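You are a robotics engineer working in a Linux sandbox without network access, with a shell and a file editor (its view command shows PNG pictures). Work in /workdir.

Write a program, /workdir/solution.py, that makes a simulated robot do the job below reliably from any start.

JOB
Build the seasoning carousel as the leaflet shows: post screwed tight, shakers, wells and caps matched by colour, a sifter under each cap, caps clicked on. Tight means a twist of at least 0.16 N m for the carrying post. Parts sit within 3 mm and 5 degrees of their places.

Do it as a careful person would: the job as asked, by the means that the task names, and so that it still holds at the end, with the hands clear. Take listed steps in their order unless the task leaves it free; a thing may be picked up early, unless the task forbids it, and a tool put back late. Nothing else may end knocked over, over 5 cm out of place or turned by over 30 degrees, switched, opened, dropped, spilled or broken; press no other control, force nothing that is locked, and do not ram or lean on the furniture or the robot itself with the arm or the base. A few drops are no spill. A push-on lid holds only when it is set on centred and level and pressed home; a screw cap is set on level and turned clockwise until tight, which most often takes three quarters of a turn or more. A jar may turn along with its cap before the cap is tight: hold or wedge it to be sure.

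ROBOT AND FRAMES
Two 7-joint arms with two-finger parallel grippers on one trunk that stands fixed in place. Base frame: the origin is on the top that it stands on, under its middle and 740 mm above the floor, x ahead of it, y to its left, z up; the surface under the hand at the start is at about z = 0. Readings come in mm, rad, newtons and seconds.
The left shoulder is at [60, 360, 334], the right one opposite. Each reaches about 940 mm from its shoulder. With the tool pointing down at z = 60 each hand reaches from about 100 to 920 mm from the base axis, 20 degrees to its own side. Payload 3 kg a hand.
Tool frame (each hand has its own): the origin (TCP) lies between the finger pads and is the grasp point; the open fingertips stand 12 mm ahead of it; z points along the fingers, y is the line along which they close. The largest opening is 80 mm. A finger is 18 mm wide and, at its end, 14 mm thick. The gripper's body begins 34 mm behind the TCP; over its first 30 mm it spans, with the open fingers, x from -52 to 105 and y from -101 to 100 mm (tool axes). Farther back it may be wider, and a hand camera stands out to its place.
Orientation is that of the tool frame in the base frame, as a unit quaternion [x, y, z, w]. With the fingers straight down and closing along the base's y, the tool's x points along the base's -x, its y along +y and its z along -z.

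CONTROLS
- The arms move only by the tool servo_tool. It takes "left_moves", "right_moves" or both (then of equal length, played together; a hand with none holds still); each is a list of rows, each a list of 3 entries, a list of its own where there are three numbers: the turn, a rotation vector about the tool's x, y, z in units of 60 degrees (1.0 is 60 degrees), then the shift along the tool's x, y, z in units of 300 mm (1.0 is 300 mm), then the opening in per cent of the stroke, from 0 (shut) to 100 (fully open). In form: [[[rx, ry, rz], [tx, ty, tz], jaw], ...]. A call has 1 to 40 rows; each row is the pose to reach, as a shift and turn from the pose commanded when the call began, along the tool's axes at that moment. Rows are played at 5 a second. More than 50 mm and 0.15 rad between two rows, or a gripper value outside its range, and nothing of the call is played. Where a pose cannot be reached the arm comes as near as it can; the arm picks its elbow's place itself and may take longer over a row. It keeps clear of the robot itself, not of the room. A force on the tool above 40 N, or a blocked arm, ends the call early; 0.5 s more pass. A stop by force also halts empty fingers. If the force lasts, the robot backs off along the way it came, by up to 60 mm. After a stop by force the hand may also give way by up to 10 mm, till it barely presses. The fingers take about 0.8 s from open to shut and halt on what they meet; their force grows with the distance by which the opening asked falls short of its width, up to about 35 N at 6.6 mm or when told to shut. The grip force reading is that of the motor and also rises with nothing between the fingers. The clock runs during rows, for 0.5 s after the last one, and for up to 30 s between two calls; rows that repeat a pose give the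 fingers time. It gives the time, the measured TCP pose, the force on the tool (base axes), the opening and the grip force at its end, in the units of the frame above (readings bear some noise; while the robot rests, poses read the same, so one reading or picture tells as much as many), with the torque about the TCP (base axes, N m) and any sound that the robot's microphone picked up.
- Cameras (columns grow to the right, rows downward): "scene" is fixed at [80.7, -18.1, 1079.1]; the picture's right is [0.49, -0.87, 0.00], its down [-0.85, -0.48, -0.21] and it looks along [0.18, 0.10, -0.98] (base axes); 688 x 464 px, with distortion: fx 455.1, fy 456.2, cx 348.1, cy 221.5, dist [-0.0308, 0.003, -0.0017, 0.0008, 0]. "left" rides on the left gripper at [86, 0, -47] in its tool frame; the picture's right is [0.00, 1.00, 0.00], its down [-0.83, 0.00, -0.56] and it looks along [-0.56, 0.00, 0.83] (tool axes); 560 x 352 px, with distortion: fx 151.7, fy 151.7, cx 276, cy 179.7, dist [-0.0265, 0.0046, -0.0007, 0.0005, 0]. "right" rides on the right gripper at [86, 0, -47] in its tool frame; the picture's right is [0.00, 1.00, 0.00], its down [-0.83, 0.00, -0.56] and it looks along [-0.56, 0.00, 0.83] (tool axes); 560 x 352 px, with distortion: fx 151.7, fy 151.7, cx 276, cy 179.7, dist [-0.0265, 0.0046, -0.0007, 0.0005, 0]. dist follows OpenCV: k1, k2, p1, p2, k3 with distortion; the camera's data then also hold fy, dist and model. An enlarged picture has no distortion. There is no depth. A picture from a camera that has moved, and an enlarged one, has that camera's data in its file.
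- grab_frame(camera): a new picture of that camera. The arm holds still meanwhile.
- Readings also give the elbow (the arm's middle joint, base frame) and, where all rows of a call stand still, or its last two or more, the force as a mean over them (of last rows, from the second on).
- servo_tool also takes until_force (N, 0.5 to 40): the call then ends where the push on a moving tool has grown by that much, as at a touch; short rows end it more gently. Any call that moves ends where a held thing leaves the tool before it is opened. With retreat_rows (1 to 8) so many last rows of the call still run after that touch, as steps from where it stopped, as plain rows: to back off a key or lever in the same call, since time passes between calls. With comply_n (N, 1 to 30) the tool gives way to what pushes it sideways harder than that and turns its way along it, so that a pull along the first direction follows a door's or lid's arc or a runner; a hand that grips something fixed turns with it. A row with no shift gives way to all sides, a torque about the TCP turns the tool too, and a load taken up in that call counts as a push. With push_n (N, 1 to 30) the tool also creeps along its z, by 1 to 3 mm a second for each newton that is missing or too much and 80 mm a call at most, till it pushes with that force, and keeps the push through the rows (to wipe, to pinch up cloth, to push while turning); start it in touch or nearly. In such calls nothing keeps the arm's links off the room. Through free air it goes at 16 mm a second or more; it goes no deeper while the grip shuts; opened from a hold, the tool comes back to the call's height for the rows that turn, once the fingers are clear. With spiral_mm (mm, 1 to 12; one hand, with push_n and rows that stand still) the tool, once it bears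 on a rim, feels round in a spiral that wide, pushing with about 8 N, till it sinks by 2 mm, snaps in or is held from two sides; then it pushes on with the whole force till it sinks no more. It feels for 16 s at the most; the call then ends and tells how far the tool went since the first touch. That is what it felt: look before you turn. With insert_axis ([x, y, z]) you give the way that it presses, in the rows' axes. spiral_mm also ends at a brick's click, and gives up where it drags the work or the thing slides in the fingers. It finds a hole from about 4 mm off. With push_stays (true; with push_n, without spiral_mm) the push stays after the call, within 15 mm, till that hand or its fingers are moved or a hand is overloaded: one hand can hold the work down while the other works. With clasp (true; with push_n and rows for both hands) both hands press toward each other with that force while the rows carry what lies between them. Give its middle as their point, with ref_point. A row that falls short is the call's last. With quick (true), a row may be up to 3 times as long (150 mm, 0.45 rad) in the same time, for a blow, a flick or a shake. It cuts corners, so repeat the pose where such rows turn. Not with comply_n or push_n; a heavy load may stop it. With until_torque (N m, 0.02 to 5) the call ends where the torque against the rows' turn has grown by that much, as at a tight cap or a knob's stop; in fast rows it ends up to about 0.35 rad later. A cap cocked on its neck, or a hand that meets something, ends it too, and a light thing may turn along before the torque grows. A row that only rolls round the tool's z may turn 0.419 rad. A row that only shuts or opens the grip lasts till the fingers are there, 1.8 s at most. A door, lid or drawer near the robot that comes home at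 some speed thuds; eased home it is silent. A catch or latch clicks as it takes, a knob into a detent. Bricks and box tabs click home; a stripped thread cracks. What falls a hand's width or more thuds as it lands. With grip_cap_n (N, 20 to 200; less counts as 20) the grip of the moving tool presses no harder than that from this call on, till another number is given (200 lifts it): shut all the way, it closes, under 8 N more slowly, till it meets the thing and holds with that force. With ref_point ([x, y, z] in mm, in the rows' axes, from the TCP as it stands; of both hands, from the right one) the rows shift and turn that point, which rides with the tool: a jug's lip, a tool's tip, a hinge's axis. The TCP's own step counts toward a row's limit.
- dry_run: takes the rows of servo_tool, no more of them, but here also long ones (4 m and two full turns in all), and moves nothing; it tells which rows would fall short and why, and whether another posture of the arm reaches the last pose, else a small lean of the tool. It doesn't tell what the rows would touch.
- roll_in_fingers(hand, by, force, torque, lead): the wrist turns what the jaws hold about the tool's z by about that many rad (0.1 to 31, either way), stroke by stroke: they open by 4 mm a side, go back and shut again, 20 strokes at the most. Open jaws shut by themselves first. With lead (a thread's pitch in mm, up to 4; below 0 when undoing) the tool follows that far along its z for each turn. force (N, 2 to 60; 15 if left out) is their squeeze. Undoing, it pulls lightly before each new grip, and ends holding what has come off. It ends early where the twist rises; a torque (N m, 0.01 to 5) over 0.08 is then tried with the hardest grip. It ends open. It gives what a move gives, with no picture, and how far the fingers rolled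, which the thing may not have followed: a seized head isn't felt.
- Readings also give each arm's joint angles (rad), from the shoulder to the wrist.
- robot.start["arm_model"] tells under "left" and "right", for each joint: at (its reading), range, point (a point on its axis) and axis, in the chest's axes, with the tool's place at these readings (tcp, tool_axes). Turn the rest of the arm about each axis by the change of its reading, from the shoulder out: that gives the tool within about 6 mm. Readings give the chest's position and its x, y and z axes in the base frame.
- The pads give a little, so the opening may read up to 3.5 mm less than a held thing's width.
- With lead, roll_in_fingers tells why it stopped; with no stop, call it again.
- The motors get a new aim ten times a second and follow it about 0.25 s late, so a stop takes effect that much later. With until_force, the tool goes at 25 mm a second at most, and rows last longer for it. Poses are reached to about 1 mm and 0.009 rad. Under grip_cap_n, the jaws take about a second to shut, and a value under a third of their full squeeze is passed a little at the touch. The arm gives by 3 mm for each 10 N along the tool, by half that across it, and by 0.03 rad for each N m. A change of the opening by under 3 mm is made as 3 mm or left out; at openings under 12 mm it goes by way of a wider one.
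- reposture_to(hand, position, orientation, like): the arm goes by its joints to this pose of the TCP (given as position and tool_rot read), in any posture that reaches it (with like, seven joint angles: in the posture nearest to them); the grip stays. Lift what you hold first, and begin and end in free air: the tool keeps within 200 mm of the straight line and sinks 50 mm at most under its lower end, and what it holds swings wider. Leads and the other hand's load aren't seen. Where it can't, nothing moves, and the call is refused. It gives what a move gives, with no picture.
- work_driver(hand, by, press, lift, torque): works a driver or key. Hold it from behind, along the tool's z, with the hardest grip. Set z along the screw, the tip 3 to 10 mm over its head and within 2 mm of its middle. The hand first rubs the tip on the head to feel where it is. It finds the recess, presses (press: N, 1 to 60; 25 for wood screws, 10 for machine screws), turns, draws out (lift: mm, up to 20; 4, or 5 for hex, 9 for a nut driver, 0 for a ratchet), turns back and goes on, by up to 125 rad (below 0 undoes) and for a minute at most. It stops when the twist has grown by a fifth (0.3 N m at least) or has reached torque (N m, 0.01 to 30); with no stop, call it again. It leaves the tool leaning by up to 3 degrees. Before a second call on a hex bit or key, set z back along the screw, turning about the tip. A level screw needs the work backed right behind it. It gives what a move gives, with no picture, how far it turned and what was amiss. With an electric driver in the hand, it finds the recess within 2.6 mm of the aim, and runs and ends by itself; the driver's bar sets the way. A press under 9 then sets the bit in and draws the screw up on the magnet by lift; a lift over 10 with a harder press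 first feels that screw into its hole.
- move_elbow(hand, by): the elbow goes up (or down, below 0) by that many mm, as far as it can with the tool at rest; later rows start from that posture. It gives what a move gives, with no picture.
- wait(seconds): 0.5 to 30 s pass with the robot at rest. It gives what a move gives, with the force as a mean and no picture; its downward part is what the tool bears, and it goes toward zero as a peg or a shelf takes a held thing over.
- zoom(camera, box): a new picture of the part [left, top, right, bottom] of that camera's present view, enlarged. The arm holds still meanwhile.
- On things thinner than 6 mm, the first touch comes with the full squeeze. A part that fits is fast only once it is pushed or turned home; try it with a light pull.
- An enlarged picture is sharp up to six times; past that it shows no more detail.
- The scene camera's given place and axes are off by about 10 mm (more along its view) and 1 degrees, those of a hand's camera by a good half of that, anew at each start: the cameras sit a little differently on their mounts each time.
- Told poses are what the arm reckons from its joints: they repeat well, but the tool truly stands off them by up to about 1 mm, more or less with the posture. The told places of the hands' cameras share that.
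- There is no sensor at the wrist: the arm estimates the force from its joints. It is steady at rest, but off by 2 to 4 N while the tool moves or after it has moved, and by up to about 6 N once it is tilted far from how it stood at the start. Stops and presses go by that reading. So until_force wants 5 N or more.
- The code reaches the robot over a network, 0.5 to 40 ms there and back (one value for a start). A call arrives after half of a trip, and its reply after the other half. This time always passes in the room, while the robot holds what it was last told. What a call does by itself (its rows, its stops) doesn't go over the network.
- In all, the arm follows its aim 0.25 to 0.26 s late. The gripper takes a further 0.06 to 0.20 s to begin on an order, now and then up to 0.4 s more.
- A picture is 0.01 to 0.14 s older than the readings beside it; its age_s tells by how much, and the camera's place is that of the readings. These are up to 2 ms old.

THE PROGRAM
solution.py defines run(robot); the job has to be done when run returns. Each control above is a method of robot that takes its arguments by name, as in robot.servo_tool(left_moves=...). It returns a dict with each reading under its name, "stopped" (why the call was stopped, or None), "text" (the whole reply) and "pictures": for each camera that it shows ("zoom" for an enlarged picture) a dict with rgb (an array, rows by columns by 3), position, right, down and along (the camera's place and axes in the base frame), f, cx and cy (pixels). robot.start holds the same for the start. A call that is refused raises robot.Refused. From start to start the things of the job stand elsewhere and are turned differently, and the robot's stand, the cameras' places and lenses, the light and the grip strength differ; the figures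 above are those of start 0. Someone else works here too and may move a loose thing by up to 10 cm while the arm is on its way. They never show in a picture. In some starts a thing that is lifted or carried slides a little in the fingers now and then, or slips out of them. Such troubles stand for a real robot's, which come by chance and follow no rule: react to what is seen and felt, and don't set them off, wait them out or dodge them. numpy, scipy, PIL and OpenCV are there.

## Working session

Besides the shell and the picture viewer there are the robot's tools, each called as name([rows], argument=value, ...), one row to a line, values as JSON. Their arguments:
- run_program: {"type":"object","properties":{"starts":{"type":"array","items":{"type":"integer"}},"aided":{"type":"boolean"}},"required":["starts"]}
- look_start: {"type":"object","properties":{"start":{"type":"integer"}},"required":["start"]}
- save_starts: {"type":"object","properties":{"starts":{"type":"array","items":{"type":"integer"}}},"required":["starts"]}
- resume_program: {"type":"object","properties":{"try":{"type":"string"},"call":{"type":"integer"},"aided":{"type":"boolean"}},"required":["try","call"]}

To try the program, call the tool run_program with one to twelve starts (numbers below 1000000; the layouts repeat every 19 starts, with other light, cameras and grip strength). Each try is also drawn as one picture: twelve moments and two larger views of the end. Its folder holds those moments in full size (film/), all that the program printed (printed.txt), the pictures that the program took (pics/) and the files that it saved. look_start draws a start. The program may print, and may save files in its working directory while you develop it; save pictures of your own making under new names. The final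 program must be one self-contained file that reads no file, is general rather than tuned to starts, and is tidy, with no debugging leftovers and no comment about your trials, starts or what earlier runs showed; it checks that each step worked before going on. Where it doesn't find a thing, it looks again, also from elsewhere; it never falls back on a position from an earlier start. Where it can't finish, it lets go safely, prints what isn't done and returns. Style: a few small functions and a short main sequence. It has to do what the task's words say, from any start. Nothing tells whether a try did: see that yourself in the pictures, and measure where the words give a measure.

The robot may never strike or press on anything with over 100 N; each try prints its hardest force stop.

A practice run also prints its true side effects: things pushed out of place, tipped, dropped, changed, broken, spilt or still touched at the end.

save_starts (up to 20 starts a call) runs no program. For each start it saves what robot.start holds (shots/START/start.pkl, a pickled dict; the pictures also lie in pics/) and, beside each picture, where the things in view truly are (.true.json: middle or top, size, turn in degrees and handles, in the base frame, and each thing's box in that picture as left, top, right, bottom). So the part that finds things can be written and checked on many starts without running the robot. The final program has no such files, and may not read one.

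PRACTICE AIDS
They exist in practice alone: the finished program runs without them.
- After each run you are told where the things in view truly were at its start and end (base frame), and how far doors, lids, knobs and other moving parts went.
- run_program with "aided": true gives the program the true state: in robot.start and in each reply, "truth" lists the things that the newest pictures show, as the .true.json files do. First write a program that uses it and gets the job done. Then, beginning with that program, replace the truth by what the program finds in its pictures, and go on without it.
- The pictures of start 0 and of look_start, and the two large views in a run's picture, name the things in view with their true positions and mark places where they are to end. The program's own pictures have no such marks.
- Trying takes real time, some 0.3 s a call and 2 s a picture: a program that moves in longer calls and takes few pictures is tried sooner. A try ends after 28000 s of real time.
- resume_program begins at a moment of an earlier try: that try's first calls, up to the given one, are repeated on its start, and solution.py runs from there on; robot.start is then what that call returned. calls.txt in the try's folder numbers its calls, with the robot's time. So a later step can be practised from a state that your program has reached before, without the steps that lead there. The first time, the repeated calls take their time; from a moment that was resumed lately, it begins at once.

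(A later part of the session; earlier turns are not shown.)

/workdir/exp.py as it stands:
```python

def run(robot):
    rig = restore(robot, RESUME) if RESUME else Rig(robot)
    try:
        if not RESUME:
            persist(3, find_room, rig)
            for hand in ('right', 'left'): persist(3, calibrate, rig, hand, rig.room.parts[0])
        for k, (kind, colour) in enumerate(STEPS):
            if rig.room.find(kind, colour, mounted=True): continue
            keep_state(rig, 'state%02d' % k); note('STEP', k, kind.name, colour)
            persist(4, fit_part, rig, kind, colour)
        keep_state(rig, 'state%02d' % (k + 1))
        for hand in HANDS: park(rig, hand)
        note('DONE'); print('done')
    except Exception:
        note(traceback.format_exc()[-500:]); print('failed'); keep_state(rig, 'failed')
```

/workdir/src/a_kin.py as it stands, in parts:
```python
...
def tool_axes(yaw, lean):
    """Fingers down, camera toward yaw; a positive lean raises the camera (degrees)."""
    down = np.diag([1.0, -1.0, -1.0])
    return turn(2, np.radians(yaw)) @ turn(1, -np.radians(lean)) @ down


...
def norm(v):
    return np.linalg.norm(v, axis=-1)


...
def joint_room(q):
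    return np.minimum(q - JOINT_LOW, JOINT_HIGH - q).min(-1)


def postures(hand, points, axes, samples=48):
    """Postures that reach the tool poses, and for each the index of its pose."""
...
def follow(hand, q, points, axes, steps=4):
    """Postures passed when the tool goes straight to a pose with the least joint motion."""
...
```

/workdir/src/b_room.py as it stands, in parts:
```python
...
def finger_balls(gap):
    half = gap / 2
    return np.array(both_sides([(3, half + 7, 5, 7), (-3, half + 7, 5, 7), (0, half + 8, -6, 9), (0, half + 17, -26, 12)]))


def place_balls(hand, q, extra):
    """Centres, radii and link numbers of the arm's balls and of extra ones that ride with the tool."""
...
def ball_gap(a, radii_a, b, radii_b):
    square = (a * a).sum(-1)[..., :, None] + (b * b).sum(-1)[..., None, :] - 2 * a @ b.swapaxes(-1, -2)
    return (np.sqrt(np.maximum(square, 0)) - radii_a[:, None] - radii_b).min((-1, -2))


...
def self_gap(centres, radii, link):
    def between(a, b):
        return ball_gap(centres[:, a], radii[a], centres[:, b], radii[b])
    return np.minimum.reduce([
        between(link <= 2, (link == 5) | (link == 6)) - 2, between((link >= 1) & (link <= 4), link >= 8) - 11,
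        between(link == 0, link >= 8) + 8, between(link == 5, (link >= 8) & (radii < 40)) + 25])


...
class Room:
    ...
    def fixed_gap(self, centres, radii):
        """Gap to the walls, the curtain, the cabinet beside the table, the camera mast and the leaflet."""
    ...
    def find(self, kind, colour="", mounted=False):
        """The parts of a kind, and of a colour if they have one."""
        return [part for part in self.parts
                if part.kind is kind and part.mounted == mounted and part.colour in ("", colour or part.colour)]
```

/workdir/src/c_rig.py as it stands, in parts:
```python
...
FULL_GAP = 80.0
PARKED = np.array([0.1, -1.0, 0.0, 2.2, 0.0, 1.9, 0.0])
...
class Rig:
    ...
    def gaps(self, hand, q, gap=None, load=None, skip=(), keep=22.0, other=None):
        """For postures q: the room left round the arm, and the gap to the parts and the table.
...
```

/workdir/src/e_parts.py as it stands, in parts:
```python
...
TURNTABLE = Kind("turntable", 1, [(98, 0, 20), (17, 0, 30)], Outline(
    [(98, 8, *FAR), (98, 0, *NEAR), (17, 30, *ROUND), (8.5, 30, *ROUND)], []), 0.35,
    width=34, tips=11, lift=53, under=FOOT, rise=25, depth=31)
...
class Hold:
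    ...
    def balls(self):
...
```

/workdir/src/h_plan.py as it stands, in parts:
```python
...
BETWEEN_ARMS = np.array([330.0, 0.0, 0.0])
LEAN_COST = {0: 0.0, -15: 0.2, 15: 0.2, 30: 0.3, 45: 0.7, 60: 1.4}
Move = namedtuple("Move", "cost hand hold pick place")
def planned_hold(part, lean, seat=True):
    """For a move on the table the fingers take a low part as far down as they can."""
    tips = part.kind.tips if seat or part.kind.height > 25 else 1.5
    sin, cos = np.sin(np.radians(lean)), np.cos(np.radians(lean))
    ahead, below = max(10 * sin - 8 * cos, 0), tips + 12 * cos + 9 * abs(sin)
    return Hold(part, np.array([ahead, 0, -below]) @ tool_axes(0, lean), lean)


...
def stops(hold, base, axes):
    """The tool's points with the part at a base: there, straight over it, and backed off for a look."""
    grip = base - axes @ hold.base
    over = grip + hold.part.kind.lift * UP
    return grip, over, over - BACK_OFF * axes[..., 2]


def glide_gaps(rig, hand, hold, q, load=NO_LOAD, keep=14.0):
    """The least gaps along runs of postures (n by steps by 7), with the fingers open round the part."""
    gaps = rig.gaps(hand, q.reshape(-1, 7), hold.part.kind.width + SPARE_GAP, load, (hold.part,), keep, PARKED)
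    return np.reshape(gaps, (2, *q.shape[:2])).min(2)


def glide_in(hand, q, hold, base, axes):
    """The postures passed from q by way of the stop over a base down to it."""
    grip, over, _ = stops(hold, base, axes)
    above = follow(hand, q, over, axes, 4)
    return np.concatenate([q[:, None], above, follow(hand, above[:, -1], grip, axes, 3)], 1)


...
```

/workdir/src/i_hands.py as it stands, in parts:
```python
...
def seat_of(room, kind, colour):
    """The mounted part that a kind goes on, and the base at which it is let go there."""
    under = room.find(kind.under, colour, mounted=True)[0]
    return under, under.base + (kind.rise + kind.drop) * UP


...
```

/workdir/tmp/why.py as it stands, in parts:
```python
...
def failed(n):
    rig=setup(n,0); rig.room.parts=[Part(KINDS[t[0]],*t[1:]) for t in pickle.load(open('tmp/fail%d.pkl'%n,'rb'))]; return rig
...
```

```bash
cd /workdir && sed -i 's/45: 0.7, 60: 1.4}/45: 0.7, 52: 1.2}/' src/h_plan.py && cat > tmp/t12.py <<'E'
import sys; sys.path[:0]=['.','tmp']
from why import *
rig=failed(2); part=rig.room.find(TURNTABLE)[0]; hold=planned_hold(part,0); hand='right'; base=seat_of(rig.room,TURNTABLE,'')[1]
print([(str(p),p.base[:2].round()) for p in rig.room.parts if norm(p.base-base)<230], rig.room.leaflet)
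axes = tool_axes(np.arange(0, 360, 7.5), hold.lean)
grip, over, back = stops(hold, base, axes)
q, index = postures(hand, grip, axes, 24)
arm, parts = glide_gaps(rig, hand, hold, q[:, None])
good = rig.random.permutation(np.flatnonzero((arm > 1) & (parts > 2)))[:250]
q, index = q[good], index[good]
for stop in (over, back): q = follow(hand, q, stop[index], axes[index], 3)[:, -1]
run = glide_in(hand, q, hold, base, axes[index])
swing = np.abs(np.diff(run, axis=1)).max((1, 2))
arm, parts = glide_gaps(rig, hand, hold, run)
loaded = glide_gaps(rig, hand, hold, run[:, :4], hold.balls())[1]
end_arm, end_parts = rig.gaps(hand, q, FULL_GAP, hold.balls(), (hold.part,), other=PARKED)
for n,v in dict(swing=swing,arm=arm,parts=parts,loaded=loaded,end_arm=end_arm,end_parts=end_parts).items(): print(n,np.percentile(v,[0,50,100]))
c,r,l=place_balls(hand,q,np.r_[finger_balls(80),hold.balls()])
b=lambda a,b: ball_gap(c[:,a],r[a],c[:,b],r[b]).max()
print(b(l<=2,(l==5)|(l==6)),b((l>=1)&(l<=4),l>=8),b(l==0,l>=8),b(l==5,(l>=8)&(r<40)), rig.room.fixed_gap(c[:,l>=3],r[l>=3]).max())
E
python tmp/t12.py
```

```text
[('foot', array([ 301., -211.])), ('red cap', array([ 197., -384.])), ('sifter', array([290., -63.])), ('sifter', array([173., -94.])), ('sifter', array([214., -28.])), ('bearing', array([ 301., -211.]))] (np.float64(501.13992400151994), np.float64(-68.01139962000507), np.float64(-0.01999999999999935), 460.0)
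swing [0.07 0.17 0.89]
arm [-337.51  -89.64    0.67]
parts [ 6.76 11.29 13.47]
loaded [22.53 22.76 22.77]
end_arm [-329.31  -89.44    1.41]
end_parts [78.12 79.   79.01]
136.94499 128.13745 123.98067 58.300446 152.18329604324066
```

```bash
cd /workdir && cat >> tmp/t12.py <<'E'
k=arm.argmax(); print(run[k], index[k]*7.5)
c,r,l=place_balls(hand,run[k],finger_balls(44)); m=l>=3
print(self_gap(c,r,l), rig.room.fixed_gap(c[:,m],r[m]), joint_room(run[k]))
print(np.percentile(joint_room(run).min(1),[0,25,50,75,100]))
c,r,l=place_balls(hand,q,finger_balls(44)); fg=rig.room.fixed_gap(c[:,m],r[m]); print(np.percentile(fg,[0,25,50,75,100])); print(np.c_[q,fg,self_gap(c,r,l),swing][np.argsort(-joint_room(run).min(1))[:6]])
E
python tmp/t12.py | tail -22
```

```text
parts [ 6.76 11.29 13.47]
loaded [22.53 22.76 22.77]
end_arm [-329.31  -89.44    1.41]
end_parts [78.12 79.   79.01]
136.94499 128.13745 123.98067 58.300446 152.18329604324066
[[-0.56 -1.65  1.38  2.94  1.4   1.69  1.61]
 [-0.54 -1.64  1.46  2.95  1.47  1.66  1.61]
 [-0.53 -1.62  1.53  2.95  1.54  1.63  1.62]
 [-0.53 -1.61  1.61  2.96  1.62  1.6   1.62]
 [-0.53 -1.6   1.69  2.95  1.69  1.57  1.62]
 [-0.54 -1.58  1.76  2.94  1.76  1.55  1.62]
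 [-0.55 -1.57  1.83  2.93  1.82  1.52  1.62]
 [-0.56 -1.56  1.89  2.92  1.88  1.49  1.62]] 67.5
[34.61 34.49 34.39 34.33 34.3  34.3  34.33 34.38] [0.67 2.78 4.45 5.57 6.1  6.05 5.52 4.61] [0.08 0.09 0.08 0.08 0.08 0.09 0.1  0.12]
[-0.81 -0.27 -0.19 -0.06  0.08]
[ -6.68 130.99 177.44 188.76 220.79]
[[ -0.56  -1.65   1.38   2.94   1.4    1.69   1.61   0.67  34.61   0.08]
 [  2.58   1.65  -1.76   2.94   1.4    1.69  -0.22   0.36  56.06   0.08]
 [ -1.81   0.83   2.13   3.    -0.92   0.91   1.44 199.23  25.29   0.5 ]
 [  1.33  -0.83  -1.02   3.    -0.92   0.91   1.44 199.23  25.29   0.5 ]
 [ -0.22  -0.83   1.02   3.     0.92   0.91  -0.07  95.55  54.58   0.51]
 [ -0.22  -0.83   1.01   3.     0.92   0.91  -1.9   95.87  46.05   0.53]]
```

```bash
cd /workdir && wc -l src/*.py && cat build.sh && cat src/a_kin.py src/b_room.py
```

```text
  163 src/a_kin.py
  123 src/b_room.py
  203 src/c_rig.py
  176 src/d_sight.py
  112 src/e_parts.py
  181 src/f_survey.py
   92 src/g_close.py
  144 src/h_plan.py
  273 src/i_hands.py
 1467 total
#!/bin/sh
cd /workdir
if [ "$1" = final ]; then cat src/[a-z]_*.py > solution.py
else
  cat src/[a-y]_*.py exphead.py > solution.py
  if [ -n "$1" ]; then python -c "
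import base64,pickle
b=open('$1','rb').read(); print('import base64; RESUME = pickle.loads(base64.b64decode(%r))' % base64.b64encode(b))" >> solution.py
  python -c "import pickle; print('resume at call', pickle.load(open('$1','rb'))['calls'])"
  else echo "RESUME = None" >> solution.py; fi
  cat exp.py >> solution.py
fi
python -m py_compile solution.py
import itertools
from collections import namedtuple
from contextlib import contextmanager, suppress
from dataclasses import dataclass, field

import cv2
import numpy as np
from scipy import ndimage
from scipy.optimize import least_squares, linear_sum_assignment
from scipy.spatial.transform import Rotation

# Lengths are in mm; angles are in rad unless they are called degrees.

UP = np.array([0.0, 0.0, 1.0])
HANDS = ("left", "right")
OTHER = {"left": "right", "right": "left"}


class Trouble(Exception):
    """A step that did not work."""


class Lost(Trouble):
    """A part is not where it was thought to be."""


def turn(axis, angle):
    """Rotation matrices about the x, y or z axis (0, 1, 2)."""
    angle = np.asarray(angle, float)
    i, j = (axis + 1) % 3, (axis + 2) % 3
    m = np.zeros(angle.shape + (3, 3))
    m[..., axis, axis] = 1
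    m[..., i, i] = m[..., j, j] = np.cos(angle)
    m[..., j, i] = np.sin(angle)
    m[..., i, j] = -np.sin(angle)
    return m


def tool_axes(yaw, lean):
    """Fingers down, camera toward yaw; a positive lean raises the camera (degrees)."""
    down = np.diag([1.0, -1.0, -1.0])
    return turn(2, np.radians(yaw)) @ turn(1, -np.radians(lean)) @ down


def wrap(angle):
    return (angle + np.pi) % (2 * np.pi) - np.pi


def norm(v):
    return np.linalg.norm(v, axis=-1)


def heading(angle):
    """Level unit vectors at angles from the base's x."""
    return np.stack([np.cos(angle), np.sin(angle), np.zeros_like(angle)], -1)


def grid(*ranges):
    """All combinations of the values, one to a row."""
    return np.stack(np.meshgrid(*ranges, indexing="ij"), -1).reshape(-1, len(ranges)).astype(float)


def around(point, reach, step):
    """A level grid of points round a point."""
    offsets = np.arange(-reach, reach + step / 2, step)
    return point + grid(offsets, offsets, [0])


def in_chunks(function, rows, size):
    """Applies a function to a few rows at a time; its results are joined along their last axis."""
    return np.concatenate([function(rows[k:k + size]) for k in range(0, len(rows), size)], -1)


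# ---------------------------------------------------------------- kinematics

QUARTER = np.pi / 2
LINKS = [(0, 334, 0), (0, 0, -QUARTER), (0, 316, QUARTER), (82.5, 0, QUARTER),
         (-82.5, 384, -QUARTER), (0, 0, QUARTER), (88, 0, QUARTER)]
TOOL_LENGTH, TOOL_TWIST = 207.0, 0.75 * np.pi
JOINT_SIGN = np.array([1, 1, 1, -1, 1, -1, 1])
JOINT_ZERO = np.array([0, 0, 0, 0, 0, np.pi, np.pi / 4])
JOINT_LOW = np.array([-2.862, -1.727, -2.862, 0.105, -2.862, -0.575, -3.647])
JOINT_HIGH = np.array([2.862, 1.727, 2.862, 3.036, 2.862, 3.124, 2.076])
ARM_FOOT = np.array([60.0, -360.0, 0.0])
MIRROR = {"right": np.array([1.0, 1.0, 1.0]), "left": np.array([1.0, -1.0, 1.0])}


def link_frames(hand, q):
    """Origins and axes of the foot, the seven links and the tool, for postures q (n by 7)."""
    angles = q * JOINT_SIGN + JOINT_ZERO
    p = np.tile(ARM_FOOT, (len(q), 1))
    r = np.tile(np.eye(3), (len(q), 1, 1))
    origins, axes = [p], [r]
    for k, (across, along, twist) in enumerate(LINKS):
        r = r @ turn(0, twist)
        p = p + r @ np.array([across, 0, along])
        r = r @ turn(2, angles[:, k])
        origins.append(p)
        axes.append(r)
    origins.append(p + TOOL_LENGTH * r[:, :, 2])
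    axes.append(r @ turn(2, TOOL_TWIST) * MIRROR[hand])
    return np.stack(origins, 1) * MIRROR[hand], np.stack(axes, 1) * MIRROR[hand][:, None]


def tool_pose(hand, q):
    origins, axes = link_frames(hand, np.atleast_2d(q))
    shape = np.shape(q)[:-1]
    return origins[:, -1].reshape(shape + (3,)), axes[:, -1].reshape(shape + (3, 3))


def joint_room(q):
    return np.minimum(q - JOINT_LOW, JOINT_HIGH - q).min(-1)


def postures(hand, points, axes, samples=48):
    """Postures that reach the tool poses, and for each the index of its pose."""
    m = MIRROR[hand]
    index = np.repeat(np.arange(len(points)), samples)
    last = np.tile(np.linspace(JOINT_LOW[6], JOINT_HIGH[6], samples + 2)[1:-1], len(points))
    r7 = (m[:, None] * axes * m)[index] @ turn(2, -TOOL_TWIST)
    r6 = r7 @ turn(2, -last - JOINT_ZERO[6]) @ turn(0, -QUARTER)
    wrist = (points * m)[index] - TOOL_LENGTH * r7[:, :, 2] - LINKS[6][0] * r6[:, :, 0]
    back = ARM_FOOT + LINKS[0][1] * UP - wrist
    upper, fore = complex(-LINKS[3][0], -LINKS[2][1]), complex(*LINKS[4][:2])
    back6 = np.einsum("nij,ni->nj", r6, back)
    found = []
    with np.errstate(invalid="ignore"):
        span = (abs(upper) ** 2 + abs(fore) ** 2 - norm(back) ** 2) / (2 * abs(upper * fore))
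        a4 = np.arccos(span) + np.angle(upper) - np.angle(fore)
        back4 = upper * np.exp(-1j * a4) - fore
        rise = np.arcsin(back4.imag / norm(back6[:, :2]))
        for a6 in np.array([rise, np.pi - rise]) - np.arctan2(back6[:, 1], back6[:, 0]):
            r5 = r6 @ turn(2, -a6) @ turn(0, -QUARTER)
            back5 = np.einsum("nij,ni->nj", r5, back) / back4.real[:, None]
            a5 = np.arctan2(-back5[:, 1], back5[:, 0])
            r3 = r5 @ turn(2, -a5) @ turn(0, QUARTER) @ turn(2, -a4) @ turn(0, -QUARTER)
            for s in (1, -1):
                found.append(np.stack([
                    np.arctan2(s * r3[:, 1, 2], s * r3[:, 0, 2]), s * np.arccos(r3[:, 2, 2]),
                    np.arctan2(s * r3[:, 2, 1], -s * r3[:, 2, 0]), -wrap(a4), a5,
                    wrap(np.pi - a6 - 1) + 1, last], 1))
        q = np.concatenate(found)
        valid = joint_room(q) > 0
    return q[valid], np.tile(index, 4)[valid]


def follow(hand, q, points, axes, steps=4):
    """Postures passed when the tool goes straight to a pose with the least joint motion."""
    p0, r0 = tool_pose(hand, q)
    swing = Rotation.from_matrix(axes @ r0.swapaxes(-1, -2)).as_rotvec()
    passed = []
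    for share in np.arange(1, steps + 1) / steps:
        p, r = p0 + share * (points - p0), Rotation.from_rotvec(share * swing).as_matrix() @ r0
        for _ in range(2):
            origins, frames = link_frames(hand, q)
            spin = frames[:, 1:8, :, 2] * JOINT_SIGN[:, None] * MIRROR[hand][1]
            jacobian = np.concatenate([np.cross(spin, origins[:, 8:] - origins[:, 1:8]) / 300, spin], 2)
            twist = Rotation.from_matrix(r @ frames[:, 8].swapaxes(1, 2)).as_rotvec()
            error = np.concatenate([(p - origins[:, 8]) / 300, twist], 1)
            gram = jacobian.swapaxes(1, 2) @ jacobian + 1e-3 * np.eye(6)
            q = q + (jacobian @ np.linalg.solve(gram, error[..., None]))[..., 0]
        passed.append(q)
    return np.stack(passed, 1)


# ---------------------------------------------------------------- clearance

def row_of(a, b, count, radius):
    return [(*p, radius) for p in np.linspace(a, b, count)]


def both_sides(balls):
    return balls + [(x, -y, z, r) for x, y, z, r in balls]


# The robot as balls (x, y, z, radius) in the frames of its links; 8 is the tool.
ARM_BALLS = {
    0: row_of((0, 0, 10), (0, 0, 120), 4, 66) + both_sides([(-45, 30, 15, 60), (-100, 30, 25, 60)]) + [(-60, 0, 75, 62)],
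    1: row_of((0, 0, -170), (0, 0, -120), 2, 57) + [(0, -35, -60, 57)] + row_of((0, -25, 0), (0, -75, 0), 2, 58),
    2: row_of((0, 0, 25), (0, 0, 75), 2, 58) + [(0, -60, 35, 57)] + row_of((0, -120, 0), (0, -170, 0), 2, 57),
    3: [(0, 0, -95, 57), (35, 25, -50, 55)] + row_of((82, 25, 0), (82, 62, 0), 2, 55),
    4: row_of((0, 0, 25), (0, 0, 62), 2, 55) + [(-45, 50, 25, 55), (-82, 95, 0, 57)],
    5: [(0, 0, -225, 56), (0, 35, -180, 48)] + row_of((0, 70, -135), (0, 88, -50), 3, 36) + [(0, 35, 0, 50), (0, 82, 0, 50)],
    6: [(0, 0, 5, 50), (45, 5, 0, 46)] + row_of((88, -15, 0), (88, 38, 0), 2, 47),
    8: [(0, 0, -135, 47)] + both_sides([(0, 62, -130, 28)] + row_of((0, 12, -88), (0, 78, -88), 4, 27)
                                      + row_of((0, 11, -60), (0, 80, -60), 4, 24)
                                      + row_of((11, 7, -44), (11, 92, -44), 6, 9)
                                      + row_of((-11, 7, -44), (-11, 92, -44), 6, 9) + [(-46, 10, -53, 8)])
    + [(-40, 0, -70, 20), (90, 0, -69, 23), (55, 0, -86, 14)],
}
BALL_LINK = np.array([k for k, balls in ARM_BALLS.items() for _ in balls])
BALLS = np.array([b for balls in ARM_BALLS.values() for b in balls], float)
MAST = np.array([(-5, 0, 25, -50, 1200), (0, 0, 72, -50, 140)], float)
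ROBOT_FEET = [(np.zeros(3), 60)] + [(ARM_FOOT * MIRROR[hand], 66) for hand in HANDS]
LEAFLET_SLOPE, LEAFLET_HEIGHT, LEAFLET_WIDTH = np.radians(62), 285.0, 430.0


def finger_balls(gap):
    half = gap / 2
    return np.array(both_sides([(3, half + 7, 5, 7), (-3, half + 7, 5, 7), (0, half + 8, -6, 9), (0, half + 17, -26, 12)]))


def place_balls(hand, q, extra):
    """Centres, radii and link numbers of the arm's balls and of extra ones that ride with the tool."""
    balls = np.concatenate([BALLS, extra])
    link = np.concatenate([BALL_LINK, np.full(len(extra), 9)])
    origins, axes = link_frames(hand, q)
    centres = np.concatenate([origins[:, min(k, 8), None] + balls[link == k, :3] @ axes[:, min(k, 8)].swapaxes(1, 2)
                              for k in np.unique(link)], 1)
    return centres.astype(np.float32), balls[:, 3].astype(np.float32), link


def ball_gap(a, radii_a, b, radii_b):
    square = (a * a).sum(-1)[..., :, None] + (b * b).sum(-1)[..., None, :] - 2 * a @ b.swapaxes(-1, -2)
    return (np.sqrt(np.maximum(square, 0)) - radii_a[:, None] - radii_b).min((-1, -2))


def cylinder_gap(centres, radii, cylinders):
    """Least gap to upright cylinders (x, y, radius, bottom, top)."""
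    x, y, radius, bottom, top = np.array(cylinders, np.float32).reshape(-1, 5).T[..., None, None]
    side = np.sqrt((centres[..., 0] - x) ** 2 + (centres[..., 1] - y) ** 2) - radius
    end = np.maximum(bottom - centres[..., 2], centres[..., 2] - top)
    return (np.sqrt(np.maximum(side, 0) ** 2 + np.maximum(end, 0) ** 2) - radii).min((0, 2), initial=1000)


def self_gap(centres, radii, link):
    def between(a, b):
        return ball_gap(centres[:, a], radii[a], centres[:, b], radii[b])
    return np.minimum.reduce([
        between(link <= 2, (link == 5) | (link == 6)) - 2, between((link >= 1) & (link <= 4), link >= 8) - 11,
        between(link == 0, link >= 8) + 8, between(link == 5, (link >= 8) & (radii < 40)) + 25])


def column_gap(points, axes):
    """The controller keeps a bar across the gripper well away from the columns that the arms stand on."""
    bar = points[:, None] + np.array([(0, y, -19) for y in (-54, 0, 54)]) @ axes.swapaxes(1, 2)
    return cylinder_gap(bar, 41, [(ARM_FOOT[0] + 5, side * ARM_FOOT[1], 66, 0, 200) for side in (1, -1)])


@dataclass
class Room:
    """What stands round the robot. What is not seen yet is taken to be near and high."""
    right: float = -430.0
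    left: float = 430.0
    front: float = 760.0
    leaflet: tuple = (420.0, 0.0, 0.0, 1400.0)  # x, y and yaw of its lower edge, and its width
    clutter: float = 110.0
    parts: list = field(default_factory=list)
    surveyed: bool = False

    def fixed_gap(self, centres, radii):
        """Gap to the walls, the curtain, the cabinet beside the table, the camera mast and the leaflet."""
        x, y, z = np.moveaxis(centres, -1, 0)
        wall = y - (self.right - 85)
        curtain = np.hypot(np.maximum(y - (self.right - 40), 0), np.maximum(230 - x, 0))
        cabinet = np.hypot(np.maximum(self.left - y, 0), np.maximum(z - 60, 0))
        *middle, yaw, width = self.leaflet
        behind, beside, _ = np.moveaxis((centres - [*middle, 0]) @ turn(2, yaw), -1, 0)
        face = np.maximum(z * np.cos(LEAFLET_SLOPE) - behind * np.sin(LEAFLET_SLOPE), z - LEAFLET_HEIGHT)
        leaflet = np.hypot(np.maximum(face, 0), np.maximum(np.abs(beside) - width / 2, 0))
        gap = np.minimum.reduce([wall - 20, curtain - 20, cabinet, self.front - x, leaflet - 10, 1000 - z])
        return np.minimum((gap - radii).min(1), cylinder_gap(centres, radii, MAST) - 10)

    def part_gap(self, centres, radii, skip=()):
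        solids = [solid for part in self.parts if part not in skip for solid in part.solids()]
        return cylinder_gap(centres, radii, solids)

    def mounted(self):
        return [part for part in self.parts if part.mounted]

    def loose(self):
        return [part for part in self.parts if not part.mounted]

    @contextmanager
    def supposing(self, parts):
        """For planning: the room as it would be with these parts."""
        real, self.parts = self.parts, parts
        try:
            yield
        finally:
            self.parts = real

    def find(self, kind, colour="", mounted=False):
        """The parts of a kind, and of a colour if they have one."""
        return [part for part in self.parts
                if part.kind is kind and part.mounted == mounted and part.colour in ("", colour or part.colour)]
```

```bash
cd /workdir && cat src/c_rig.py src/d_sight.py
```

```text
# ---------------------------------------------------------------- the robot

FULL_GAP = 80.0
PARKED = np.array([0.1, -1.0, 0.0, 2.2, 0.0, 1.9, 0.0])
NO_LOAD = np.zeros((0, 4))
Lens = namedtuple("Lens", "at axes focal centre size")


class Rig:
    """The robot with its last readings, its loads and its picture of the room."""

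    def __init__(self, robot):
        self.robot, self.read, self.room = robot, dict(robot.start), Room()
        self.jaw = {hand: FULL_GAP for hand in HANDS}
        self.hold = {hand: None for hand in HANDS}
        self.mount = {hand: np.zeros(6) for hand in HANDS}
        self.lens = {hand: self.lens_of(hand, robot.start["pictures"][hand]) for hand in HANDS}
        self.shunned = {hand: [] for hand in HANDS}
        self.random = np.random.default_rng(0)

    def call(self, control, **arguments):
        try:
            reply = getattr(self.robot, control)(**arguments)
        except self.robot.Refused as refusal:
            raise Trouble(f"{control} was refused: {refusal}") from None
        self.read.update(reply)
        return reply

    def lens_of(self, hand, picture):
        axes = np.array([picture[name] for name in ("right", "down", "along")]) @ self.axes(hand)
        return Lens((picture["position"] - self.point(hand)) @ self.axes(hand), axes, picture["f"],
                    np.array([picture["cx"], picture["cy"]]), picture["rgb"].shape[1::-1])

    def joints(self, hand):
        return np.array(self.read[hand + "_joint angles"])

    def width(self, hand):
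        return self.read[hand + "_width"]

    def point(self, hand):
        return np.array(self.read[hand + "_position"])

    def axes(self, hand):
        return Rotation.from_quat(self.read[hand + "_tool_rot"]).as_matrix()

    def yaw(self, hand):
        across = self.axes(hand)[:, 1]
        return np.degrees(np.arctan2(across[0], -across[1]))

    def load(self, hand):
        return self.hold[hand].balls() if self.hold[hand] else NO_LOAD

    def rows(self, hand, point, axes=None, step=25.0, rest=0):
        """Rows for a straight move of the tool."""
        now = self.axes(hand)
        shift = now.T @ (point - self.point(hand))
        swing = np.zeros(3) if axes is None else Rotation.from_matrix(now.T @ axes).as_rotvec()
        count = int(np.clip(np.ceil(max(norm(shift) / step, norm(swing) / 0.1)), 1, 40 - rest))
        shares = [*np.arange(1, count + 1) / count, *[1.0] * rest]
        opening = 100 * self.jaw[hand] / FULL_GAP
        return [[(s * swing * 3 / np.pi).tolist(), (s * shift / 300).tolist(), opening] for s in shares]

    def glide(self, hand, point, axes=None, step=25.0, rest=0, **options):
        return self.call("servo_tool", **{hand + "_moves": self.rows(hand, point, axes, step, rest)}, **options)

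    def set_jaw(self, hand, gap, **options):
        self.jaw[hand] = gap
        return self.glide(hand, self.point(hand), rest=2, **options)

    def gaps(self, hand, q, gap=None, load=None, skip=(), keep=22.0, other=None):
        """For postures q: the room left round the arm, and the gap to the parts and the table.

        keep is how far the arm is to stay from itself; other is the other arm's posture.
        """
        def measure(some):
            centres, radii, link = place_balls(hand, some, extra)
            moving, body = link >= 3, np.arange(len(link)) < len(BALLS)
            arm = np.minimum.reduce([
                np.minimum(self_gap(centres, radii, link), column_gap(*tool_pose(hand, some))) - keep,
                400 * (joint_room(some) - 0.03),
                ball_gap(centres[:, moving], radii[moving], others[0], other_radii) - 20,
                self.room.fixed_gap(centres[:, moving], radii[moving])])
            table = (centres[:, moving & body, 2] - radii[moving & body]).min(1) - self.room.clutter
            return arm, np.minimum(table, self.room.part_gap(centres[:, link >= 5], radii[link >= 5], skip))

        gap = self.width(hand) if gap is None else gap
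        extra = np.concatenate([finger_balls(gap), self.load(hand) if load is None else load])
        other = self.joints(OTHER[hand]) if other is None else other
        others, other_radii, _ = place_balls(OTHER[hand], other[None], finger_balls(FULL_GAP))
        return in_chunks(measure, q, 100)


# ---------------------------------------------------------------- travel

MOST_TILT = 20.0


def joint_distance(a, b):
    return norm((a - b) * [1, 1, 0.8, 0.8, 0.5, 0.5, 0.3])


def joint_line(a, b, step):
    return np.linspace(a, b, int(np.abs(b - a).max() / step) + 2)


def way_test(rig, hand, ends, tilt, load, other):
    """A test of postures on the way; it asks no more room than the two ends have."""
    def lowest(q):
        centres, radii, link = place_balls(hand, q, np.concatenate([finger_balls(FULL_GAP), load]))
        return (centres[:, link == 9, 2] - radii[link == 9]).min(1)

    arm, parts = rig.gaps(hand, ends, load=load, other=other)
    need = min(arm.min() - 3, 2), min(parts.min() - 3, 18), min(lowest(ends).min() - 3, max(80, 30 + rig.room.clutter))
    upright, last = tool_pose(hand, ends)[1][:, 2]
    tilt = min(tilt + np.degrees(np.arccos(min(upright @ last, 1))), 180)

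    def passes(q):
        arm, parts = rig.gaps(hand, q, load=load, other=other)
        level = tool_pose(hand, q)[1][:, 2] @ upright >= np.cos(np.radians(tilt))
        return (arm > need[0]) & (parts > need[1]) & (lowest(q) > need[2]) & level
    return passes


def via_postures(rig, hand, ends, count=160):
    """Postures above and between the two ends, with the tool leaning as at either."""
    points, axes = tool_pose(hand, ends)
    share = rig.random.uniform(-0.2, 1.2, (count, 1)).clip(0, 1)
    points = points[0] + share * (points[1] - points[0]) + rig.random.normal([40, 0, 90], [70, 70, 70], (count, 3))
    axes = turn(2, rig.random.normal(0, 1.2, count)) @ axes[(share[:, 0] > 0.5).astype(int)]
    q = postures(hand, points, axes, 24)[0]
    mixed = ends[0] + rig.random.uniform(0, 1, (count, 7)) * (ends[1] - ends[0]) + rig.random.normal(0, 0.25, (count, 7))
    return np.concatenate([q, mixed])


def plan_way(rig, hand, start, goal, load, other=None):
    """Corner postures of a clear way by the joints, or None. A load is kept upright."""
    ends = np.array([start, goal])
    passes = way_test(rig, hand, ends, MOST_TILT if len(load) else 180.0, load, other)

    def clear(a, b):
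        line = joint_line(a, b, 0.04)
        return passes(line[3::6]).all() and passes(line).all() if len(line) > 4 else passes(line).all()

    if clear(start, goal):
        return [start, goal]
    vias = via_postures(rig, hand, ends)
    vias = vias[np.argsort(joint_distance(start, vias) + joint_distance(vias, goal))]
    vias = np.concatenate([vias[:300], rig.random.permutation(vias[300:])[:300]])
    trees = [[start]], [[goal]]
    for via in vias[passes(vias)][:120]:
        joined = []
        for tree in trees:
            nearest = sorted(tree, key=lambda way: joint_distance(way[-1], via) + 0.5 * len(way))
            way = next((way for way in nearest[:2] if clear(way[-1], via)), None)
            if way:
                tree.append(way + [via])
                joined.append(way)
        if len(joined) == 2:
            return joined[0] + [via] + joined[1][::-1]
    return None


def drive(rig, hand, way):
    """Plays a planned way in short joint moves; tells whether the robot took them all."""
    for a, b in zip(way, way[1:]):
        for q in joint_line(a, b, 0.9)[1:]:
            point, axes = tool_pose(hand, q)
            try:
                reply = rig.call("reposture_to", hand=hand, position=point.tolist(), like=q.tolist(),
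                                 orientation=Rotation.from_matrix(axes).as_quat().tolist())
            except Trouble:
                return False
            if reply["stopped"]:
                raise Trouble(f"the {hand} arm stopped on its way: {reply['stopped']}")
    return True


def travel(rig, hand, goals):
    """Goes to the first of the postures that a clear way leads to."""
    for goal in goals:
        way = plan_way(rig, hand, rig.joints(hand), goal, rig.load(hand))
        if way and drive(rig, hand, way):
            return goal
    raise Trouble(f"no clear way for the {hand} arm")


def park(rig, hand):
    if np.abs(rig.joints(hand) - PARKED).max() > 0.25:
        travel(rig, hand, [PARKED] * 4)


def go_to_any(rig, hand, points, axes, spare=2.0):
    """Takes the empty hand to whichever of the poses is roomy and near."""
    park(rig, OTHER[hand])
    q = postures(hand, points, axes)[0]
    q = q[np.argsort(joint_distance(rig.joints(hand), q))[:1500]]
    if len(q):
        arm, parts = rig.gaps(hand, q)
        cost = joint_distance(rig.joints(hand), q) - 0.04 * np.minimum(arm, 30) + 3 * (arm < spare)
        q = q[[k for k in np.argsort(cost) if arm[k] > 2 and parts[k] > 20]]
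    travel(rig, hand, q[:40:8])


# ---------------------------------------------------------------- pictures

# Round things are told by their outlines. A rim is (radius, height, first, last): it shows where
# the line of sight rises between these angles (degrees) from its outward direction.
# A wall is (radius, bottom, top): its two flanks show.
Outline = namedtuple("Outline", "rims walls")
NEAR, FAR, ROUND = (0, 88), (92, 180), (0, 180)


class View:
    """A picture with the place of its camera, put right by the error of the camera's mount."""

    def __init__(self, picture, mount):
        self.picture = picture
        self.tones = np.log(picture["rgb"].astype(np.float32) + 12)
        self.slopes = {}
        self.place(mount)

    def place(self, mount):
        told = np.array([self.picture[name] for name in ("right", "down", "along")])
        self.eye = np.array(self.picture["position"]) + mount[:3] @ told
        self.axes = Rotation.from_rotvec(mount[3:]).as_matrix() @ told

    def pixels(self, points):
        local = (points - self.eye) @ self.axes.T
        depth = np.maximum(local[..., 2:], 1.0)
        return local[..., :2] / depth * self.picture["f"] + [self.picture["cx"], self.picture["cy"]]

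    def scale(self, point):
        """Pixels to the mm at a point."""
        return self.picture["f"] / ((point - self.eye) @ self.axes[2])

    def blur(self, points, slack):
        """The blur that lets edges lie off by a slack (mm) at the points."""
        return np.clip(round(2 * slack * self.scale(points.reshape(-1, 3).mean(0))) / 2, 1, 12)

    def shows(self, points, margin=0.0):
        """Which points lie in the picture by a margin (mm), and above the fingers."""
        local = (points - self.eye) @ self.axes.T
        pixels, edge = self.pixels(points), margin * self.scale(points)[..., None]
        inside = (pixels > edge) & (pixels < self.tones.shape[1::-1] - edge)
        return inside.all(-1) & (local[..., 1] + margin < 0.42 * local[..., 2])

    def sample(self, image, pixels):
        """Values of an image at pixels; not a number outside it."""
        rows = pixels.reshape(-1, pixels.shape[-2], 2).astype(np.float32)
        values = cv2.remap(image, rows, None, cv2.INTER_LINEAR, borderValue=[np.nan] * 4)
        return values.reshape(pixels.shape[:-1] + image.shape[2:])

    def contrast(self, pixels, normals, blur):
        """The size of a step in colour across and along an edge."""
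        if blur not in self.slopes:
            smooth = cv2.GaussianBlur(self.tones, (0, 0), blur)
            x, y = (cv2.Sobel(smooth, -1, *d) * (np.hypot(blur, 1) * 2.5 / 8) for d in ((1, 0), (0, 1)))
            x, y = (2.5 * g - 1.9 * g.mean(2, keepdims=True) for g in (x, y))
            self.slopes[blur] = np.dstack([(x * x).sum(2), (x * y).sum(2), (y * y).sum(2)])
        xx, xy, yy = np.moveaxis(self.sample(self.slopes[blur], pixels), -1, 0)
        across = xx * normals[..., 0] ** 2 + 2 * xy * normals[..., 0] * normals[..., 1] + yy * normals[..., 1] ** 2
        return across, xx + yy - across


def outline_points(outline, base, axis, eye, spacing):
    """Points and directions of an outline for bases (n by 3), and which of them the eye can see."""
    to_eye = eye - base
    rise = to_eye @ axis
    toward = to_eye - rise[:, None] * axis
    away = np.maximum(norm(toward), 1e-6)
    toward = (toward / away[:, None])[:, None]
    beside = np.cross(axis, toward)
    points, directions, shown = [], [], []
    for radius, height, first, last in outline.rims:
        angle = np.linspace(0, 2 * np.pi, int(np.clip(2 * np.pi * radius / spacing, 16, 120)), endpoint=False)[:, None]
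        points.append(base[:, None] + height * axis + radius * (np.cos(angle) * toward + np.sin(angle) * beside))
        directions.append(np.cos(angle) * beside - np.sin(angle) * toward)
        sight = np.degrees(np.arctan2(rise[:, None] - height, away[:, None] * np.cos(angle.T) - radius))
        shown.append((sight >= first) & (sight <= last))
    for radius, bottom, top in outline.walls:
        count = int((top - bottom) / spacing / 1.5) + 1
        height = np.tile(np.linspace(bottom, top, count + 2)[1:-1], 2)[:, None]
        share = np.minimum(radius / away, 1)[:, None, None]
        side = np.repeat([-1, 1], count)[:, None] * np.sqrt(1 - share ** 2)
        points.append(base[:, None] + height * axis + radius * (share * toward + side * beside))
        directions.append(np.broadcast_to(axis, points[-1].shape))
        shown.append(np.broadcast_to(share[:, 0] < 0.7, points[-1].shape[:2]))
    return np.concatenate(points, 1), np.concatenate(directions, 1), np.concatenate(shown, 1)


def edge_lines(view, points, directions):
    """Pixels and normals in the picture of edges through points."""
    pixels = view.pixels(points)
    along = view.pixels(points + 0.1 * directions) - pixels
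    return pixels, along[..., ::-1] * [1, -1] / (norm(along)[..., None] + 1e-9)


def edge_match(view, points, directions, blur):
    """From -1 to 1, how well the picture has such edges."""
    across, along = view.contrast(*edge_lines(view, points, directions), blur)
    return np.nan_to_num((across - 2 * along) / (across + 2 * along + 0.06 ** 2))


def outline_score(view, outline, bases, slack=1.0):
    """For each base, how well the picture has the outline of a thing that stands there."""
    def score(some):
        points, directions, shown = outline_points(outline, some, UP, view.eye, 3.0 + slack)
        return (edge_match(view, points, directions, blur) * shown).sum(1) / np.maximum(shown.sum(1), 1)

    blur = view.blur(bases, slack)
    return in_chunks(score, bases, 300)


def outline_pixels(view, outline, base, axis=UP):
    points, directions, shown = outline_points(outline, base[None], axis, view.eye, 2.0)
    return *edge_lines(view, points[0], directions[0]), shown[0]


def edge_pixels(view, pixels, normals, reach):
    """For each outline pixel the edge near it, and how much to trust that edge."""
    offsets = np.linspace(-reach, reach, 41)
    across, along = view.contrast(pixels[:, None] + offsets[:, None] * normals[:, None], normals[:, None], 1.2)
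    strength = np.sqrt(np.nan_to_num(across - along).clip(0))
    peak = (strength == ndimage.maximum_filter1d(strength, 5, axis=1)) & (np.abs(offsets) < reach)
    merit = peak * strength / (strength + 0.25) * np.exp(-(offsets / reach) ** 2)
    best = merit.argmax(1)
    found = strength[np.arange(len(best)), best] * (merit.max(1) > 0)
    weight = (strength - 0.7 * found[:, None]).clip(0) * (np.abs(offsets - offsets[best, None]) < 2) + 1e-9
    shift = (weight * offsets).sum(1) / weight.sum(1)
    return pixels + shift[:, None] * normals, found ** 2 / (found ** 2 + 0.08 ** 2)


def fit_outlines(scene, start, spread, reaches=(2.0, 1.0, 0.7)):
    """Moves parameters till the outlines of scene(parameters) lie on edges; spread is how well each is known.

    scene gives a list of (view, outline, base, axis). Returns the parameters and the share that lies on edges.
    """
    def traced(values):
        return [outline_pixels(*thing) for thing in scene(values)]

    def misses(values):
        return np.concatenate([((pixels - edge) * normals).sum(1) / scale
                               for (pixels, _, _), (edge, _, normals, scale) in zip(traced(values), targets)])

    values, spread = np.array(start, float), np.asarray(spread, float)
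    for reach in reaches:
        targets = []
        for (view, _, base, _), (pixels, normals, shown) in zip(scene(values), traced(values)):
            edge, trust = edge_pixels(view, pixels, normals, max(reach * view.scale(base), 2.0))
            targets.append((edge, np.where(shown, trust, np.nan), normals, view.scale(base)))
        trust = np.concatenate([target[1] for target in targets])
        miss = misses(values)
        slope = np.stack([(misses(values + 0.01 * step) - miss) / 0.01 for step in np.diag(spread)], 1)
        change = np.zeros(len(values))
        for _ in range(8):
            weight = np.nan_to_num(trust) / (1 + ((miss + slope @ change) / (0.35 * reach)) ** 2) ** 2
            change = -np.linalg.solve(slope.T * weight @ slope + 0.5 * np.eye(len(values)),
                                      slope.T * weight @ miss + 0.5 * (values - start) / spread)
        values = values + change * spread
    return values, np.nanmean(trust * (np.abs(miss + slope @ change) < 0.5 * reach))


def photograph(rig, hand, points):
    """An enlarged picture that takes in the points, placed in the frame of the tool's readings."""
    lens = rig.lens[hand]
    local = ((points - rig.point(hand)) @ rig.axes(hand) - lens.at) @ lens.axes.T
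    pixels = np.clip(local[:, :2] / np.maximum(local[:, 2:], 1) * lens.focal + lens.centre, 0, lens.size)
    box = [*np.floor(pixels.min(0)), *np.ceil(pixels.max(0))]
    rig.call("wait", seconds=0.5)
    picture = rig.call("zoom", camera=hand, box=[int(side) for side in box])["pictures"]["zoom"]
    return View(dict(picture, position=rig.point(hand) + rig.axes(hand) @ lens.at), rig.mount[hand])


def drum(base, radius, height):
    """Points on the rims of an upright drum."""
    ring = base + radius * heading(np.arange(12) * np.pi / 6)
    return np.concatenate([ring, ring + height * UP])
```

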